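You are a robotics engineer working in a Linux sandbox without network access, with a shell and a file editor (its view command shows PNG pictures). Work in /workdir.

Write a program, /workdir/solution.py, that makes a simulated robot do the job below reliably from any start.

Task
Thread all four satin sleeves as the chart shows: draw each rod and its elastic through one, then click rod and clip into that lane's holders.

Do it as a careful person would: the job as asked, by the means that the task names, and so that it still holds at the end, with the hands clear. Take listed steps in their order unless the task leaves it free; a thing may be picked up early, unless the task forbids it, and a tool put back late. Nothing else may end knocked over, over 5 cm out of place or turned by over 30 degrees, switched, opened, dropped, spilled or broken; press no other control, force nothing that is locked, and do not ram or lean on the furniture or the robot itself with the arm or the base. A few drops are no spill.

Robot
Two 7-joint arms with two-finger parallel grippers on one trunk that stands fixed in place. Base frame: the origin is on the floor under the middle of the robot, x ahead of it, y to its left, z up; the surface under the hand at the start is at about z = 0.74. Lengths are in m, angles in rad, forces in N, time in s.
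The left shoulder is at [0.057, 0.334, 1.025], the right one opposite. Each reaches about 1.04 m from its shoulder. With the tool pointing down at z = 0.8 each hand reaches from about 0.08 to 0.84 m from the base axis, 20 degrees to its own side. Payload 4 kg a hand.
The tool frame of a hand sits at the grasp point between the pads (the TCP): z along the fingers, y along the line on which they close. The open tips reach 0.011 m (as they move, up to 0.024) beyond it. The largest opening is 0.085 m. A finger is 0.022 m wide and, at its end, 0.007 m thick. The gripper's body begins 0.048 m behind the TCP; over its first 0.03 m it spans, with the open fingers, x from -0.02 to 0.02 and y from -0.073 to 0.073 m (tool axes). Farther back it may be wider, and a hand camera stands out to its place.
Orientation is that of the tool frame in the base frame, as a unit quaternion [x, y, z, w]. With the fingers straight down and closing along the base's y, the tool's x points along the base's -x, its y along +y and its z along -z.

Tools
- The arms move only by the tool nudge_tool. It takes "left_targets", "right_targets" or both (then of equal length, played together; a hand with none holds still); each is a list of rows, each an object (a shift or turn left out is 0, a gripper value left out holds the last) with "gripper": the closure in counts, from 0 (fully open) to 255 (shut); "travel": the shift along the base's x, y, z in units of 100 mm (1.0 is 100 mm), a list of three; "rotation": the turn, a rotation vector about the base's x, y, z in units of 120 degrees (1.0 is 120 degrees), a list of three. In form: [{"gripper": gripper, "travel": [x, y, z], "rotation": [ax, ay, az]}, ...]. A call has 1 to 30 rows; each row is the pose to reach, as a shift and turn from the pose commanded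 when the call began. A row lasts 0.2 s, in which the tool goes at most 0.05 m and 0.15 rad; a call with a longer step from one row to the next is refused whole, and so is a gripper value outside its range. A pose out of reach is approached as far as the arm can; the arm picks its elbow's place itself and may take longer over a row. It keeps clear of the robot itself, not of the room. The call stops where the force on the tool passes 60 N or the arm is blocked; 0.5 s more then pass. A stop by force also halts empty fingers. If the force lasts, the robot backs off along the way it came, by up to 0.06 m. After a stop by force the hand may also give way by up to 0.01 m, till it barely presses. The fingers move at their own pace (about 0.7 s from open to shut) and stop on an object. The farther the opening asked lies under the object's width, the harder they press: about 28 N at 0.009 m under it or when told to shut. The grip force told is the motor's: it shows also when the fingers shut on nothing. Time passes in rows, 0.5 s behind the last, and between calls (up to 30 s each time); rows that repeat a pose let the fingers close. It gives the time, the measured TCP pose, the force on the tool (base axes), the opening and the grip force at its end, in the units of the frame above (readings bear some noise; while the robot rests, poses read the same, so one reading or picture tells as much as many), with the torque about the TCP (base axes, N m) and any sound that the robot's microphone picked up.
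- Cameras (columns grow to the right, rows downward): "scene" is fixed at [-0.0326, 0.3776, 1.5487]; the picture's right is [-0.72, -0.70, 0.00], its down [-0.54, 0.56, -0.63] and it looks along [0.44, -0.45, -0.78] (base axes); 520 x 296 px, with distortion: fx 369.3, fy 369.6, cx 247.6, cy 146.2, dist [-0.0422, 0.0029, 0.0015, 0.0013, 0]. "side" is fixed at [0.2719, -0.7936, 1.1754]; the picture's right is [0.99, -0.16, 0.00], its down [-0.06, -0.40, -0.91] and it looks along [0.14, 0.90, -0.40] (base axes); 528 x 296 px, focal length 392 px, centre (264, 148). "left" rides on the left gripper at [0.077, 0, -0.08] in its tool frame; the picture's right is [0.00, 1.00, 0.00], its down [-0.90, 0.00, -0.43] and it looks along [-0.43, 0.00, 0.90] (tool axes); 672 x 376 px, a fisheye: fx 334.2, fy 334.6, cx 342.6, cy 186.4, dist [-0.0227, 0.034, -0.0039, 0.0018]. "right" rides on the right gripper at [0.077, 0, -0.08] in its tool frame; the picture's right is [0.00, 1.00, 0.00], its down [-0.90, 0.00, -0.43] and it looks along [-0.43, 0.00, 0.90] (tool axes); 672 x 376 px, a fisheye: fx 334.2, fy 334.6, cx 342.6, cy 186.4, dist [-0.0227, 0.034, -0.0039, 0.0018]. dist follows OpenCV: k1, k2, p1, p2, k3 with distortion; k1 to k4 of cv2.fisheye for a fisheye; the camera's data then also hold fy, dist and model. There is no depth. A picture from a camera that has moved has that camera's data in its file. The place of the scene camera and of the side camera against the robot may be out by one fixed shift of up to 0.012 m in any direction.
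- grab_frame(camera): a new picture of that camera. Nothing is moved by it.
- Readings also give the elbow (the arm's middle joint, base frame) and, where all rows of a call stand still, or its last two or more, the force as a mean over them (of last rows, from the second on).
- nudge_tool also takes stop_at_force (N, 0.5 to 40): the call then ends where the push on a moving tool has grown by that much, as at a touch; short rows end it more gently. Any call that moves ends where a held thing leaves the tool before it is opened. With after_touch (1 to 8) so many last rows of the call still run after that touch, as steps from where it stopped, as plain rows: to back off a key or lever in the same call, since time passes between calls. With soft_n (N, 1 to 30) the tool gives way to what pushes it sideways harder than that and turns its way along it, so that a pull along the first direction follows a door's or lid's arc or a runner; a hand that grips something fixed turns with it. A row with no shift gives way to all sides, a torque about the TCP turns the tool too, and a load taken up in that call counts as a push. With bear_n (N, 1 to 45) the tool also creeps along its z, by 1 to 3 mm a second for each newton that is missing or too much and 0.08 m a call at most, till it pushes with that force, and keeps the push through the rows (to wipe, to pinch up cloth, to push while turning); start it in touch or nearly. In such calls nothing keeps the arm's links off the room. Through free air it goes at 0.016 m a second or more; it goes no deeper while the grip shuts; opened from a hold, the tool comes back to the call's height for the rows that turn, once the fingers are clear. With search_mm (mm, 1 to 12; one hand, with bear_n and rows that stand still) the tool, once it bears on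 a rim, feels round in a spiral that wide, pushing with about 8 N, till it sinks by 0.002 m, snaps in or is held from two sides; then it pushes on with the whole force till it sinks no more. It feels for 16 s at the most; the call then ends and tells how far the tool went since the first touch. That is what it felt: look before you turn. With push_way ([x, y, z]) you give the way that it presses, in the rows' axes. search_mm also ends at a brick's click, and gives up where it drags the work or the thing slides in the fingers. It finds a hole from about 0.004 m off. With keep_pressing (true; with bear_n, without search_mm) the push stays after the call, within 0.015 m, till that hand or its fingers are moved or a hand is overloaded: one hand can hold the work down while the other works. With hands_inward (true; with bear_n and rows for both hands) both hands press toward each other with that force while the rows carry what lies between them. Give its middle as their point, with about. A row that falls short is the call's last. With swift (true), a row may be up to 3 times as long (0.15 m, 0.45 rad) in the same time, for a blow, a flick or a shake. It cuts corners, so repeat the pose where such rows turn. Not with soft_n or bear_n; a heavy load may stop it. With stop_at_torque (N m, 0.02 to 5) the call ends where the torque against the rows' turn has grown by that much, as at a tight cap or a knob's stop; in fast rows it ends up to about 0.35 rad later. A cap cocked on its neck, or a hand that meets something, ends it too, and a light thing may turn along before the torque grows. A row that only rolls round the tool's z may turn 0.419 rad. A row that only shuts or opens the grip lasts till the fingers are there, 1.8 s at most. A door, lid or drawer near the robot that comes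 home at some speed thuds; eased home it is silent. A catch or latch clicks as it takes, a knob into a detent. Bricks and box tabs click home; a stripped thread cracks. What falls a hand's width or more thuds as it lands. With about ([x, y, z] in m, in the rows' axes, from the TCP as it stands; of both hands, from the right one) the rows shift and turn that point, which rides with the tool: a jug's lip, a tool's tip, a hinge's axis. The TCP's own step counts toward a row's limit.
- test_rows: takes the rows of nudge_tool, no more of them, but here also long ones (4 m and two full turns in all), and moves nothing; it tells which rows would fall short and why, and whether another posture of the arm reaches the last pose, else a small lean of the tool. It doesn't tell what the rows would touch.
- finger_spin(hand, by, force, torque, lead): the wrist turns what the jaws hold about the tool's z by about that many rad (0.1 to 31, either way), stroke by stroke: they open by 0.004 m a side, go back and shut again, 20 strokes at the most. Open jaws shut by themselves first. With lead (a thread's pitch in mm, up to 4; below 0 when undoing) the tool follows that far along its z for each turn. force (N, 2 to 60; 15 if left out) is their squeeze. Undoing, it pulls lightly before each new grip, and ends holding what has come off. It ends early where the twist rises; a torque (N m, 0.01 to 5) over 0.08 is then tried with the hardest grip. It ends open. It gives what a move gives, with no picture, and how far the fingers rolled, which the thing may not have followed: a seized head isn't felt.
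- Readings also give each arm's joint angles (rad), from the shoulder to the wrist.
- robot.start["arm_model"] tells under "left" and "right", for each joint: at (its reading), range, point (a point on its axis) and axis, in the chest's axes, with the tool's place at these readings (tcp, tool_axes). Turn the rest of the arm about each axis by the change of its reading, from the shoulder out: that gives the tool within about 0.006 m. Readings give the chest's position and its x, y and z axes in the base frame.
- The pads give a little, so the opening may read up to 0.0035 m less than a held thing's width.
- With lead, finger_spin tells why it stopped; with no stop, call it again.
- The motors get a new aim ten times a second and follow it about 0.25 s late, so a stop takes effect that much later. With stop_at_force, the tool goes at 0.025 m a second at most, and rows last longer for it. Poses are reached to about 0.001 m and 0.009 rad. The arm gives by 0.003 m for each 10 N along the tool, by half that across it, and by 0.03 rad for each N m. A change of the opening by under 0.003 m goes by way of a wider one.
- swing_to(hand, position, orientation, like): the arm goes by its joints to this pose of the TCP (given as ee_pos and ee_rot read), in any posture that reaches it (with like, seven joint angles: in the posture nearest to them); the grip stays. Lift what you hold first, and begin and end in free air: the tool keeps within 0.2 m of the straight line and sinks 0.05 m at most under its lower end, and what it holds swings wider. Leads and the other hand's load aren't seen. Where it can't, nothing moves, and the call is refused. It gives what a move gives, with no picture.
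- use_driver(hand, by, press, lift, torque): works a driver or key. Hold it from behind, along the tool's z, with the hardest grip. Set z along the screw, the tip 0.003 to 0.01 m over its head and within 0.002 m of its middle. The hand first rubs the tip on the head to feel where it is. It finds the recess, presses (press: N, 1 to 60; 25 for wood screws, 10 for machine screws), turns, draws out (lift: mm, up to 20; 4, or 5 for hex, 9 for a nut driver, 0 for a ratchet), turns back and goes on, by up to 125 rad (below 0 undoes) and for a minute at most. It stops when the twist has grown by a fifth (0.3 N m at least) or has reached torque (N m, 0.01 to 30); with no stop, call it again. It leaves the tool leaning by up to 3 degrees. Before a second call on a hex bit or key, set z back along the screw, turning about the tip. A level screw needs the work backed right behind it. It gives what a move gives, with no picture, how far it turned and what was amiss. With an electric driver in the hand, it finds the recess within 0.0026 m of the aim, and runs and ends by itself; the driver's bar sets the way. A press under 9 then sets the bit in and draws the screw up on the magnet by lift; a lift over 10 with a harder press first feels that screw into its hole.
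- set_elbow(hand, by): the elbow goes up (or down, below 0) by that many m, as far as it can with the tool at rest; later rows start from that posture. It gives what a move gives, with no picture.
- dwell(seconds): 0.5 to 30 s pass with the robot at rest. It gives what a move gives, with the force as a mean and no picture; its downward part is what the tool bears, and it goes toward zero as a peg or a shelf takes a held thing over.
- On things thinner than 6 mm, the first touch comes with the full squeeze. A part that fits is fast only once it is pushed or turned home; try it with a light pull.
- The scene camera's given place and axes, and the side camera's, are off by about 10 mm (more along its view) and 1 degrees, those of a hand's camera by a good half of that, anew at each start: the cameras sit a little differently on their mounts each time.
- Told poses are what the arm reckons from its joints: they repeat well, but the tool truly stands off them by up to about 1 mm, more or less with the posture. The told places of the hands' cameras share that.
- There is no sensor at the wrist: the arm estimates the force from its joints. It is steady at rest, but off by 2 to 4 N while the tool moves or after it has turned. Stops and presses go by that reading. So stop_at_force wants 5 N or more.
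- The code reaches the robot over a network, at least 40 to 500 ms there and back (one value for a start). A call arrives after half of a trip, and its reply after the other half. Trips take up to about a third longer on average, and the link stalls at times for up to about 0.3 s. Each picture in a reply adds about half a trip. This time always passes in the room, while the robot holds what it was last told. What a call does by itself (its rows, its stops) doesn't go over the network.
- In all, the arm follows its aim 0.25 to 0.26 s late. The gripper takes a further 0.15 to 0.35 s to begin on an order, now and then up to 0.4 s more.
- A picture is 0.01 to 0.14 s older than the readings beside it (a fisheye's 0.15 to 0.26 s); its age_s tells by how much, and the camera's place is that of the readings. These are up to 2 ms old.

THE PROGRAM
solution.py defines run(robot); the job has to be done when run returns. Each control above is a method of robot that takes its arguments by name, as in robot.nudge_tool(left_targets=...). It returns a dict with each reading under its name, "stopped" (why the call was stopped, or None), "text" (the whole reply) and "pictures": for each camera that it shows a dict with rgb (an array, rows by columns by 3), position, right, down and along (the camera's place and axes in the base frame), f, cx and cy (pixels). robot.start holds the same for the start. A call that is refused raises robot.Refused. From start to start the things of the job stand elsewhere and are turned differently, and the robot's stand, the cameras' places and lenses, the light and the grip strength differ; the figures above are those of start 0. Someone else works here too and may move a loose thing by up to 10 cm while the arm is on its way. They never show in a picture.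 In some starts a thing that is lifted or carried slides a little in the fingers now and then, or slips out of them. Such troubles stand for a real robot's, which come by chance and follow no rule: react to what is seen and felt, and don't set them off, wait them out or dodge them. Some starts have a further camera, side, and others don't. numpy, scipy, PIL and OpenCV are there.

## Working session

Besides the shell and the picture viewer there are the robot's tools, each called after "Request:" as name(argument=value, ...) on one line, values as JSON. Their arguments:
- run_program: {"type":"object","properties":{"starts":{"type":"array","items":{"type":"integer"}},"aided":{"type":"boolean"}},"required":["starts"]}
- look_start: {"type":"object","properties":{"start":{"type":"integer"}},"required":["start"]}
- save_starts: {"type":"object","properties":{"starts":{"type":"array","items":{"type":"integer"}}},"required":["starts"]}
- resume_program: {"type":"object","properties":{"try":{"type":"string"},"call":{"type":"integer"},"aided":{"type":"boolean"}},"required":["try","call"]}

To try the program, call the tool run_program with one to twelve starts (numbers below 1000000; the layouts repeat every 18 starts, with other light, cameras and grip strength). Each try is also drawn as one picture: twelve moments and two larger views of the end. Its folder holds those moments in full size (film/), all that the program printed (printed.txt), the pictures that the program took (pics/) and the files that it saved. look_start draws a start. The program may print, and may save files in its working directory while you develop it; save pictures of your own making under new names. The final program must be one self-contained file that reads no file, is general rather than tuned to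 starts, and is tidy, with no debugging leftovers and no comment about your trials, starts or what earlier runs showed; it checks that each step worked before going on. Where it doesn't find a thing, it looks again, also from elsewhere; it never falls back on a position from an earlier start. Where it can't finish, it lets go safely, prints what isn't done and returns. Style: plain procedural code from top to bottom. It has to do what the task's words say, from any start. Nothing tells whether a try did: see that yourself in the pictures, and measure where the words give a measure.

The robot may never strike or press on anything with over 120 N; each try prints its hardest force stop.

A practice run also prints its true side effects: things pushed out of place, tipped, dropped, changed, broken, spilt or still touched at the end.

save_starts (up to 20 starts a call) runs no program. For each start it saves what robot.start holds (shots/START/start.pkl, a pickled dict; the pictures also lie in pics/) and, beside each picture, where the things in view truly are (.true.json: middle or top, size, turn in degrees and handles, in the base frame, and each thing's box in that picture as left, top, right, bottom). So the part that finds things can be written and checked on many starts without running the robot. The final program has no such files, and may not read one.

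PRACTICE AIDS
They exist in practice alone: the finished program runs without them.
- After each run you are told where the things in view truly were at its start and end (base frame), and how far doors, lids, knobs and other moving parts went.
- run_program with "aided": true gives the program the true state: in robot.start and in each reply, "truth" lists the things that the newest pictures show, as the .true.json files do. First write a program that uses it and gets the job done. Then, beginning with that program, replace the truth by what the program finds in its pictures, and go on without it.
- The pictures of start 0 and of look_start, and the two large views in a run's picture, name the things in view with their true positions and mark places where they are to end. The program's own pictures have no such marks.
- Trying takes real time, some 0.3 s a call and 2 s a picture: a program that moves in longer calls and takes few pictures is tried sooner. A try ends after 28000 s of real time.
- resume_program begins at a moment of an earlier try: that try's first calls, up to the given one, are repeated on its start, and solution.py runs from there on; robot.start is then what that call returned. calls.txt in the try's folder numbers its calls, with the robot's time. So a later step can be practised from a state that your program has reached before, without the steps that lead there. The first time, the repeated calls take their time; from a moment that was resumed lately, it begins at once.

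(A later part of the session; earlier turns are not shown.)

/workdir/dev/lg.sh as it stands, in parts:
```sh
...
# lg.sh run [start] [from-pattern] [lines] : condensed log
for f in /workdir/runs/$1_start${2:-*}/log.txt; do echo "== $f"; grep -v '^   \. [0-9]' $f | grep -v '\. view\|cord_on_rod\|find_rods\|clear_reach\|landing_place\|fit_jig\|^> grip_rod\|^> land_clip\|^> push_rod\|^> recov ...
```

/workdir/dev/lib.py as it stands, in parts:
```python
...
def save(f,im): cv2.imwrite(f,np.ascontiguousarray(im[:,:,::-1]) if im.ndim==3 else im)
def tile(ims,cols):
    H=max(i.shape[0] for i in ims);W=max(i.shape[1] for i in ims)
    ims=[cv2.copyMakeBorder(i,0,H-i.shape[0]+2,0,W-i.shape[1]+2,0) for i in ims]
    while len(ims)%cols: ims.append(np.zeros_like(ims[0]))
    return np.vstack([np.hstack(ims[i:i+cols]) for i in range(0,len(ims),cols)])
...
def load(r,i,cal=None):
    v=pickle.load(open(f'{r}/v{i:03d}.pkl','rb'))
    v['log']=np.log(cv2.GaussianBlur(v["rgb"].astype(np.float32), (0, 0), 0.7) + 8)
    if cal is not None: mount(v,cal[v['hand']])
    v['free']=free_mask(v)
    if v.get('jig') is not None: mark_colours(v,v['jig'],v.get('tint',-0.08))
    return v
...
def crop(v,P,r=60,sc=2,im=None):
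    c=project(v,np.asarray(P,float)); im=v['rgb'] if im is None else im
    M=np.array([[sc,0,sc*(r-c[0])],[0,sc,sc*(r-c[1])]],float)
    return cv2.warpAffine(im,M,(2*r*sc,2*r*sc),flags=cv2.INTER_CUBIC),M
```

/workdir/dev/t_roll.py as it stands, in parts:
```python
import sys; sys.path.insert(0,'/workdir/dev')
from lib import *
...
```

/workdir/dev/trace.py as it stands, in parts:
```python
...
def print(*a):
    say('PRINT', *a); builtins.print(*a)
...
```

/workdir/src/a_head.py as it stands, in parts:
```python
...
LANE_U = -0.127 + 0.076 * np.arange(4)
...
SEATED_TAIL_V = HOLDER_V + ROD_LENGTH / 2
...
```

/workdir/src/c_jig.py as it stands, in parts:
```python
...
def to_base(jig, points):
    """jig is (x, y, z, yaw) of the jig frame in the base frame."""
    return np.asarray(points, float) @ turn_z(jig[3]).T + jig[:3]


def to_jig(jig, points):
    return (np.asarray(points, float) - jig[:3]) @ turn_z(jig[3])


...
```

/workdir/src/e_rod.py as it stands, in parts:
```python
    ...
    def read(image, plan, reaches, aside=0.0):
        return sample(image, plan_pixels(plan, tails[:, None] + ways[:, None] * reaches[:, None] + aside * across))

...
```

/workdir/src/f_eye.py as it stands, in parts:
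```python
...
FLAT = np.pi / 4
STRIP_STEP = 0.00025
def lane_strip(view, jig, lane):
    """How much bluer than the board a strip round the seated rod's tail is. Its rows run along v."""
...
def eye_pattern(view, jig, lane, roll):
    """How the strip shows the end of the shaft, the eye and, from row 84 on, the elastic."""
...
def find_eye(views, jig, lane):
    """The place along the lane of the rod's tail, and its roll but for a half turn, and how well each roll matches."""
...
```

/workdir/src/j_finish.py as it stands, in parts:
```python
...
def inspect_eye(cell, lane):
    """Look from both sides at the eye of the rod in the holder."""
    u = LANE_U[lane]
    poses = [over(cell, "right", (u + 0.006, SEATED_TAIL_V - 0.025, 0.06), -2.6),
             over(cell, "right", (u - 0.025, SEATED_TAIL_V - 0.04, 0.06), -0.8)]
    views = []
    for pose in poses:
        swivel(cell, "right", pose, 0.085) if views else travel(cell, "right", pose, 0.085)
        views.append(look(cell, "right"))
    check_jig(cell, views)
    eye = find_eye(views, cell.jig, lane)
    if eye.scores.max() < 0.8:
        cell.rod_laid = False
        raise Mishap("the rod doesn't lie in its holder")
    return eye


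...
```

```bash
cd /workdir; cat > dev/t_eye2.py <<'E'
import sys,re; sys.path.insert(0,'/workdir/dev')
from lib import *
ims=[]; last=None
for r in sys.argv[1:]:
    L=open(r+'/log.txt').read().split('\n'); ids=[]
    for l in L:
        if l.startswith('   . view'): ids.append(int(l.split()[2]))
        if 'find_eye' in l:
            V=[load(r,i) for i in ids[-2:]]; j=V[0]['jig']
            u=float(re.search(r'true \[(.*?),',l).group(1))/1000; lane=int(np.argmin(abs(LANE_U-u)))
            e=find_eye(V,j,lane); print(r[-10:],ids[-2:],lane,e.flats*45,e.scores.round(2),l[l.index('true'):],[to_jig(j,v['place']-0)[0].round(3)-LANE_U[lane].round(3) for v in V] if e.scores.max()<0.9 else '')
            if e.scores.max()<0.94:
                row=int(round((e.tail_v-SEATED_TAIL_V)/STRIP_STEP))+260-84; col=[]
                for v in V:
                    s=lane_strip(v,j,lane)[max(row-10,0):][:117]; p=cv2.copyMakeBorder(eye_pattern(v,j,lane,e.flats*FLAT),10,10,0,0,0)
                    im=np.hstack([s,p]); c,_=crop(v,to_base(j,(LANE_U[lane],SEATED_TAIL_V-0.007,0.018)),29,2)
                    col.append(tile([(np.dstack([im]*3).clip(0,1)*255).astype(np.uint8),c],2))
                ims.append(tile(col,1))
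if ims: save('v/m.png',cv2.resize(tile(ims,3),None,fx=1.6,fy=1.6))
E
python dev/t_eye2.py runs/030_start7 runs/030_start0
```

```text
030_start7 [30, 31] 3 45 [0.89 0.93 0.71 0.88] true [101.1, -176.1, 18.8] off -0.6 tilt 24 
030_start7 [45, 46] 2 0 [0.97 0.83 0.83 0.94] true [25.1, -175.8, 18.8] off -0.3 tilt 0 
030_start7 [62, 63] 1 0 [0.95 0.83 0.81 0.91] true [-50.7, -176.4, 17.8] off -0.9 tilt 0 
030_start7 [83, 84] 0 0 [0.78 0.68 0.68 0.77] true [-126.9, -176.1, 17.8] off -0.6 tilt 0 [np.float64(0.087), np.float64(-0.05499999999999999)]
030_start0 [27, 28] 3 -45 [0.82 0.67 0.95 0.83] true [101.0, -175.8, 18.0] off -0.3 tilt 45 
030_start0 [29, 30] 3 0 [0.95 0.8  0.84 0.88] true [100.0, -174.7, 19.0] off 0.8 tilt 4 
030_start0 [46, 47] 2 0 [0.94 0.81 0.8  0.88] true [24.3, -177.7, 19.9] off -2.2 tilt 0 
030_start0 [61, 62] 1 0 [0.9  0.75 0.9  0.89] true [-51.2, -175.6, 18.9] off -0.1 tilt 20 
030_start0 [83, 84] 0 0 [0.95 0.85 0.81 0.88] true [-127.1, -174.8, 19.9] off 0.7 tilt 0 
```

View /workdir/v/m.png

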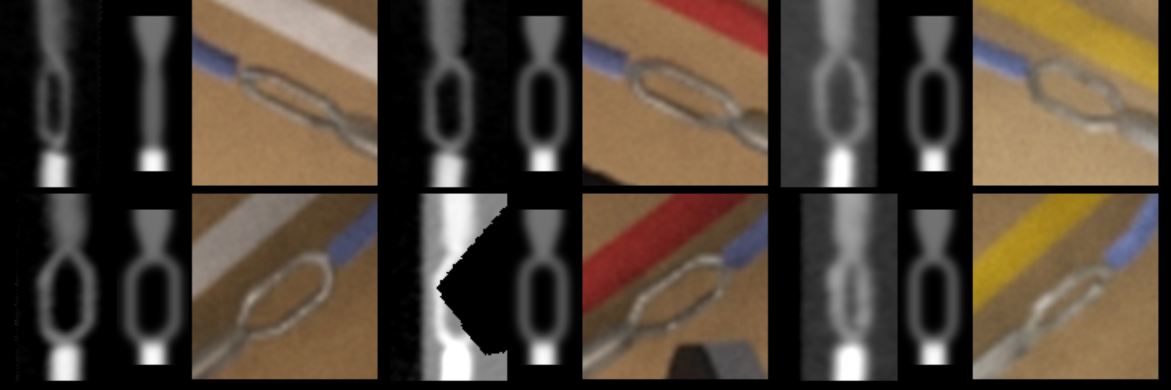

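```bash
cd /workdir; wc -l src/*; cat src/a_head.py src/b_camera.py src/c_jig.py
```

```text
   33 src/a_head.py
   98 src/b_camera.py
  214 src/c_jig.py
  150 src/d_clip.py
  194 src/e_rod.py
   42 src/f_eye.py
  255 src/g_motion.py
   59 src/h_survey.py
  197 src/i_feed.py
  353 src/j_finish.py
 1595 total
"""Thread four sleeves: draw each rod and its elastic through a tube, then click rod and clip home.

The jig frame has its origin in the middle of the board's top face: u runs across the lanes (from
the red to the white one), v along them (from the rod holders to the cradles) and w up.
"""
import itertools
from types import SimpleNamespace

import cv2
import numpy as np
from scipy import ndimage
from scipy.optimize import least_squares
from scipy.spatial import ConvexHull, cKDTree
from scipy.spatial.transform import Rotation

# ---------------------------------------------------------------- sizes of the things (m)

TABLE_Z = 0.74
BOARD_HALF = np.array([0.1672, 0.36])
BOARD_THICK = 0.012
BOARD_BLUENESS = -0.45       # log of blue over red
LANE_COLOURS = ("red", "yellow", "blue", "white")
LANE_U = -0.127 + 0.076 * np.arange(4)
TUBE_W, TUBE_REST_W, TUBE_MOUTH_V, TUBE_END_V = 0.0355, 0.030, 0.040, -0.0385
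HOLDER_V, HOLDER_SEAT_W, HOLDER_TOP_W = -0.1755, 0.018, 0.022
TRAY_DU, TRAY_V, TRAY_FLOOR_W = 0.038, 0.0774, 0.006
CRADLE_V, CRADLE_SEAT_W = (0.084, 0.186), 0.0143
ROD_LENGTH, ROD_RADIUS, EYE_LENGTH, EYE_HALF_WIDTH = 0.15, 0.0025, 0.014, 0.003
SEATED_TAIL_V = HOLDER_V + ROD_LENGTH / 2
CORD_LENGTH, CORD_RADIUS = 0.24, 0.0018
TIP_REACH = 0.024            # how far the shut fingertips reach beyond the TCP
HANDS = ("left", "right")


# ---------------------------------------------------------------- hand cameras

def unit(vector):
    return vector / np.maximum(np.linalg.norm(vector, axis=-1, keepdims=True), 1e-12)


def make_view(picture, hand, reading):
    """A hand camera's picture with its told place and the mask of what the fingers leave free."""
    left, _, right = np.linalg.svd(np.array([picture["right"], picture["down"], picture["along"]], float).T)
    view = {"rgb": picture["rgb"], "hand": hand, "told_place": np.array(picture["position"], float),
            "told_axes": left @ right, "focal": np.array([picture["f"], picture["fy"]]),
            "centre": np.array([picture["cx"], picture["cy"]]), "dist": np.array(picture["dist"], float),
            "tcp": np.array(reading[hand + "_ee_pos"], float),
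            "tool": Rotation.from_quat(reading[hand + "_ee_rot"]).as_matrix(),
            "width": reading[hand + "_width"]}
    view["log"] = np.log(cv2.GaussianBlur(view["rgb"].astype(np.float32), (0, 0), 0.7) + 8)
    return view


def mount(view, error):
    """Correct the view's place by the camera's mounting error (shift and turn in its own axes)."""
    view["place"] = view["told_place"] + view["told_axes"] @ error[:3]
    view["axes"] = view["told_axes"] @ Rotation.from_rotvec(error[3:]).as_matrix()
    return view


def lens_stretch(view, angle):
    k, square = view["dist"], angle * angle
    return 1 + square * (k[0] + square * (k[1] + square * (k[2] + square * k[3])))


def project(view, points):
    local = (points - view["place"]) @ view["axes"]
    radius = np.maximum(np.hypot(local[..., 0], local[..., 1]), 1e-9)
    angle = np.minimum(np.arctan2(radius, local[..., 2]), 1.6)
    return local[..., :2] * (angle * lens_stretch(view, angle) / radius)[..., None] * view["focal"] + view["centre"]


def rays(view, pixels):
    flat = (pixels - view["centre"]) / view["focal"]
    angle = radius = np.maximum(np.hypot(flat[..., 0], flat[..., 1]), 1e-9)
    for _ in range(6):
        angle = radius / lens_stretch(view, angle)
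    local = np.concatenate([flat * (np.sin(angle) / radius)[..., None], np.cos(angle)[..., None]], -1)
    return local @ view["axes"].T


def sample(image, pixels, outside=0.0):
    """Bilinear values of an image at an array of (column, row) places."""
    flat = np.asarray(pixels, np.float32).reshape(-1, 2)
    count = len(flat)
    flat = np.concatenate([flat, np.zeros((1024 - count % 1024, 2), np.float32)]).reshape(-1, 1024, 2)
    values = cv2.remap(image, flat, None, cv2.INTER_LINEAR, borderValue=[outside] * 3)
    return values.reshape((-1,) + image.shape[2:])[:count].reshape(np.shape(pixels)[:-1] + image.shape[2:])


def disc(radius):
    return cv2.getStructuringElement(cv2.MORPH_ELLIPSE, (2 * radius + 1, 2 * radius + 1))


def box(x0, x1, y0, y1, z0, z1):
    return np.array(list(itertools.product((x0, x1), (y0, y1), (z0, z1))), float)


def finger_parts(width):
    """Convex hulls round pads, finger backs and links, in the tool frame."""
    half = width / 2
    tip = 0.011 + 0.013 * np.sqrt(max(0.0, 1 - (width / 0.086) ** 2))
    parts = []
    for side in (-1, 1):
        pad = box(-0.012, 0.012, half - 0.001, half + 0.009, tip - 0.038, tip + 0.001)
        back = np.vstack([box(-0.009, 0.009, half, half + 0.012, tip - 0.012, tip - 0.010),
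                          box(-0.009, 0.009, half, half + 0.018, tip - 0.045, tip - 0.035)])
        links = np.vstack([box(-0.020, 0.020, half + 0.001, half + 0.033, tip - 0.050, tip - 0.038),
                           box(-0.020, 0.020, 0.008, 0.073, -0.095, -0.075)])
        parts += [part * [1, side, 1] for part in (pad, back, links)]
    return parts


def outline(view, corners):
    """The picture polygon of a convex body."""
    first, second = np.triu_indices(len(corners), 1)
    points = np.vstack([corners[first] + (corners[second] - corners[first]) * t for t in np.linspace(0, 1, 5)])
    return cv2.convexHull(np.round(np.clip(project(view, points), -4000, 4000)).astype(np.int32))


def free_mask(view, margin=2):
    """1 where the picture shows the room, 0 on the fingers, the border and the lens's dark corners."""
    height, width = view["rgb"].shape[:2]
    columns, rows = np.meshgrid(np.arange(width), np.arange(height))
    radius = np.hypot((columns - view["centre"][0]) / view["focal"][0], (rows - view["centre"][1]) / view["focal"][1])
    mask = (radius < 1.04).astype(np.uint8)
    for part in finger_parts(view["width"]):
        cv2.fillConvexPoly(mask, outline(view, part @ view["tool"].T + view["tcp"]), 0)
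    kernel = np.ones((2 * margin + 1, 2 * margin + 1), np.uint8)
    return cv2.erode(mask, kernel, borderValue=0).astype(np.float32)


# ---------------------------------------------------------------- the jig: model, search and fit

def prism(profile, v0, v1):
    return np.array([[u, v, w] for u, w in profile for v in (v0, v1)])


def cylinder(u, w, radius, v0, v1, sides=12):
    angles = np.arange(sides) * 2 * np.pi / sides
    return prism(zip(u + radius * np.cos(angles), w + radius * np.sin(angles)), v0, v1)


def jig_parts():
    """The jig as named convex parts, in the jig frame."""
    parts = [("board", box(-BOARD_HALF[0], BOARD_HALF[0], -BOARD_HALF[1], BOARD_HALF[1], -BOARD_THICK, 0))]
    for colour, u in zip(LANE_COLOURS, LANE_U):
        tray = u + TRAY_DU
        shapes = [box(u - 0.0034, u + 0.0034, -0.324, 0.058, 0, 0.0002),
                  box(u - 0.0143, u + 0.0143, -0.3385, -0.31, 0, 0.0002),
                  box(u - 0.0085, u + 0.0085, HOLDER_V - 0.016, HOLDER_V + 0.016, 0, 0.0155),
                  box(tray - 0.0246, tray + 0.0246, TRAY_V - 0.0151, TRAY_V + 0.0151, 0, TRAY_FLOOR_W)]
        for side in (-1, 1):
            jaw = ((0.003, 0.0155), (0.0085, 0.0155), (0.009, HOLDER_TOP_W), (0.006, HOLDER_TOP_W), (0.003, 0.019))
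            shapes.append(prism([(u + side * du, w) for du, w in jaw], HOLDER_V - 0.016, HOLDER_V + 0.016))
            shapes.append(box(tray + side * 0.021, tray + side * 0.0246, TRAY_V - 0.0151, TRAY_V + 0.0151, 0, 0.0098))
        parts += [(colour, shape) for shape in shapes]
        parts += [("tube", cylinder(u, TUBE_W, 0.0145, 0.026, TUBE_MOUTH_V)),
                  ("tube", cylinder(u, TUBE_W, 0.0103, TUBE_END_V, 0.026)),
                  ("tube", box(u - 0.008, u + 0.008, 0.028, TUBE_MOUTH_V, 0, TUBE_W)),
                  ("sleeve", np.vstack([cylinder(u, TUBE_W, 0.0225, -0.018, 0.012),
                                        cylinder(u, TUBE_W, 0.0145, -0.034, 0.027)]))]
        parts += [("cradle", box(u - 0.009, u + 0.009, v - 0.004, v + 0.004, 0, 0.0175)) for v in CRADLE_V]
    return [(name, corners, ConvexHull(corners).equations) for name, corners in parts]


JIG_PARTS = jig_parts()
JIG_NAMES = np.array([part[0] for part in JIG_PARTS] + ["none"])


def turn_z(angle):
    return np.array([[np.cos(angle), -np.sin(angle), 0], [np.sin(angle), np.cos(angle), 0], [0, 0, 1]])


def to_base(jig, points):
    """jig is (x, y, z, yaw) of the jig frame in the base frame."""
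    return np.asarray(points, float) @ turn_z(jig[3]).T + jig[:3]


def to_jig(jig, points):
    return (np.asarray(points, float) - jig[:3]) @ turn_z(jig[3])


def first_hit(origin, directions, hulls):
    """For each ray the index of the first convex hull that it meets (-1 for none) and the distance."""
    nearest, index = np.full(len(directions), np.inf), np.full(len(directions), -1)
    for number, planes in enumerate(hulls):
        slope = directions @ planes[:, :3].T
        reach = -(planes[:, :3] @ origin + planes[:, 3]) / np.where(np.abs(slope) < 1e-12, 1e-12, slope)
        enter = np.where(slope < 0, reach, 0).max(1)
        hit = (enter <= np.where(slope >= 0, reach, np.inf).min(1)) & (enter < nearest)
        nearest[hit], index[hit] = enter[hit], number
    return index, nearest


def colour_feature(log, name):
    """A value that is higher on the named colour than on what surrounds it."""
    red, green, blue = log[..., 0], log[..., 1], log[..., 2]
    return {"red": red - green, "yellow": 0.8 * (green - blue), "blue": 0.6 * (blue - red),
            "white": 1.5 * (blue - red), "board": 1.2 * (red - blue)}[name]


def find_jig(views):
    """Rough jig pose from the red, yellow and blue markings, or None."""
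    step = 0.003
    xs, ys = np.meshgrid(np.arange(-0.05, 1.0, step), np.arange(-0.9, 0.7, step), indexing="ij")
    plane = np.stack([xs, ys, np.full_like(xs, TABLE_Z + BOARD_THICK + 0.003)], -1)
    evidence = np.zeros((3,) + xs.shape, np.float32)
    for view in views:
        pixels = project(view, plane)
        for layer, (colour, level) in zip(evidence, (("red", 0.65), ("yellow", 0.8), ("blue", 0.4))):
            mask = (colour_feature(view["log"], colour) > level) * free_mask(view)
            np.maximum(layer, sample(mask, pixels), out=layer)
    evidence = [cv2.GaussianBlur(layer, (0, 0), 1.5) for layer in evidence]
    best_score, best = 0.0, None
    for yaw in np.radians(np.arange(-20, 20.1, 1.0)):
        scores = []
        for layer, colour in zip(evidence, LANE_COLOURS):
            template = np.zeros((181, 261), np.float32)
            for name, corners, _ in JIG_PARTS:
                if name == colour:
                    cells = (corners @ turn_z(yaw).T)[:, 1::-1] / step + [130, 90]
                    cv2.fillConvexPoly(template, cv2.convexHull(np.round(cells).astype(np.int32)), 1)
            scores.append(np.maximum(cv2.filter2D(layer, -1, template / template.sum(), borderType=0), 0))
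        score = sum(np.sqrt(score) for score in scores) / 3
        row, column = np.unravel_index(score.argmax(), score.shape)
        if score[row, column] > best_score:
            best_score = score[row, column]
            best = np.array([xs[row, column], ys[row, column], TABLE_Z + BOARD_THICK, yaw])
    return best if best_score > 0.4 else None


def jig_edges(view, jig):
    """Points on the outlines of the board and of its coloured parts that the view should show."""
    origin = to_jig(jig, view["place"])
    points, tangents, owners = [], [], []
    for name, corners, _ in JIG_PARTS:
        if name in LANE_COLOURS or name == "board":
            offsets = corners - origin
            ring = corners[ConvexHull(offsets[:, :2] / -offsets[:, 2:]).vertices]
            for start, end in zip(ring, np.roll(ring, -1, 0)):
                length = np.linalg.norm(end - start)
                count = int(length / (0.004 if length < 0.06 else 0.01))
                points += [start + (end - start) * (i + 0.5) / count for i in range(count)]
                tangents += [(end - start) / length] * count
                owners += [name] * count
    points, owners = np.array(points), np.array(owners)
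    pixels = project(view, to_base(jig, points))
    along = unit(project(view, to_base(jig, points + 1e-4 * np.array(tangents))) - pixels)
    normals = np.stack([-along[:, 1], along[:, 0]], 1)
    keep = sample(free_mask(view, 5), pixels) > 0.99
    points, owners, pixels, normals = points[keep], owners[keep], pixels[keep], normals[keep]
    hulls = [part[2] for part in JIG_PARTS]
    inner, outer, farther = (JIG_NAMES[first_hit(origin, rays(view, pixels + shift * normals) @ turn_z(jig[3]), hulls)[0]]
                             for shift in (-0.5, 0.7, 3.0))
    beyond = np.where(owners == "board", "none", "board")
    keep = (inner == owners) & (outer == beyond) & (farther == beyond)
    return points[keep], pixels[keep], normals[keep], owners[keep]


def measure_edges(view, pixels, normals, owners, reach):
    """How far along its normal each edge truly lies (pixels); nan where none is seen."""
    steps = np.arange(-reach - 3, reach + 3.01, 0.5)
    lines = pixels[:, None] + steps[None, :, None] * normals[:, None]
    colours, logs = sample(view["rgb"].astype(np.float32), lines), sample(view["log"], lines)
    shifts = np.full(len(pixels), np.nan)
    for i, name in enumerate(owners):
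        feature = colour_feature(logs[i], name)
        drop = feature[3:-9] - feature[9:-3]
        k = drop.argmax()
        if drop[k] > 0.25:
            piece = colours[i, k + 1:k + 12] - colours[i, k + 11]
            inside = np.clip(piece @ piece[0] / (piece[0] @ piece[0] + 1e-6), 0, 1)
            shifts[i] = steps[k + 1] + 0.5 * (inside.sum() - 0.5)
    return shifts


def softened(gaps, scale):
    """Residuals whose squares grow only slowly beyond the scale, so that outliers count for little."""
    return np.sign(gaps) * scale * np.sqrt(np.log1p((gaps / scale) ** 2))


def fit_jig(views, jig, errors, reaches, calibrate):
    """Fit the jig pose, and with calibrate the cameras' mounting errors too, to the views' edges.

    Returns the pose, the errors and the share of the expected edges that was found in place.
    """
    start = np.concatenate([jig] + [errors[hand] for hand in HANDS])
    leeway = np.array(([1, 1, 0.0003, 1] if calibrate else [0.001, 0.001, 0.00003, 0.002]) + ([0.004] * 3 + [0.008] * 3) * 2)
    free = 16 if calibrate else 4
    values, share = start.copy(), 0.0

    def unpack(x):
        x = np.concatenate([x, start[free:]])
        return x[:4], {"left": x[4:10], "right": x[10:16]}

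    for reach in reaches:
        jig, errors = unpack(values[:free])
        found, expected = [], 0
        for view in views:
            points, pixels, normals, owners = jig_edges(mount(view, errors[view["hand"]]), jig)
            shifts = measure_edges(view, pixels, normals, owners, reach)
            seen = np.isfinite(shifts)
            expected += len(points)
            found.append((points[seen], (pixels + shifts[:, None] * normals)[seen], normals[seen]))

        def misfit(x):
            pose, mounts = unpack(x)
            gaps = [((project(mount(view, mounts[view["hand"]]), to_base(pose, points)) - targets) * normals).sum(1)
                    for view, (points, targets, normals) in zip(views, found)]
            return np.concatenate([softened(np.concatenate(gaps), scale), (x - start[:free]) / leeway[:free]])

        scale = max(0.6, reach / 5)
        result = least_squares(misfit, values[:free], x_scale=1e-3, max_nfev=15)
        values[:free] = result.x
        share = np.count_nonzero(np.abs(result.fun[:-free]) < softened(1.5, scale)) / max(expected, 40)
    jig, errors = unpack(values[:free])
    for view in views:
        mount(view, errors[view["hand"]])
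    return jig, errors, share



def camera_tint(view, jig):
    """How much too blue the camera shows things, judged by the bare board."""
    us, vs = np.meshgrid(np.linspace(-0.15, 0.15, 30), np.linspace(-0.34, 0.34, 60))
    pixels = project(view, to_base(jig, np.stack([us, vs, 0 * us], -1)))
    logs = sample(view["log"], pixels)[sample(view["free"], pixels) > 0.99]
    return float(np.median(logs[:, 2] - logs[:, 0]) - BOARD_BLUENESS)


def mark_colours(view, jig, tint):
    """Add to the view how blue it is everywhere, where that blue is an elastic's, and where stripes might pass for metal."""
    view["blue"] = view["log"][..., 2] - view["log"][..., 0] - tint
    blue_parts, stripes = np.zeros((2,) + view["blue"].shape, np.uint8)
    for name, corners, _ in JIG_PARTS:
        if name == "blue":
            cv2.fillConvexPoly(blue_parts, outline(view, to_base(jig, corners)), 1)
        if name in ("blue", "white") and corners[:, 2].max() < 0.001:
            sides = np.linspace(corners[[0, 4]], corners[[2, 6]], 30)
            border = project(view, to_base(jig, np.vstack([sides[:, 0], sides[::-1, 1]])))
            cv2.fillPoly(stripes, [np.round(border).astype(np.int32)], 1)
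    view["cord"] = np.clip((view["blue"] - 0.11) / 0.12, 0, 1) * (cv2.dilate(blue_parts, disc(3)) == 0)
    view["painted"] = cv2.dilate(stripes, disc(2)).astype(np.float32)
    return view
```

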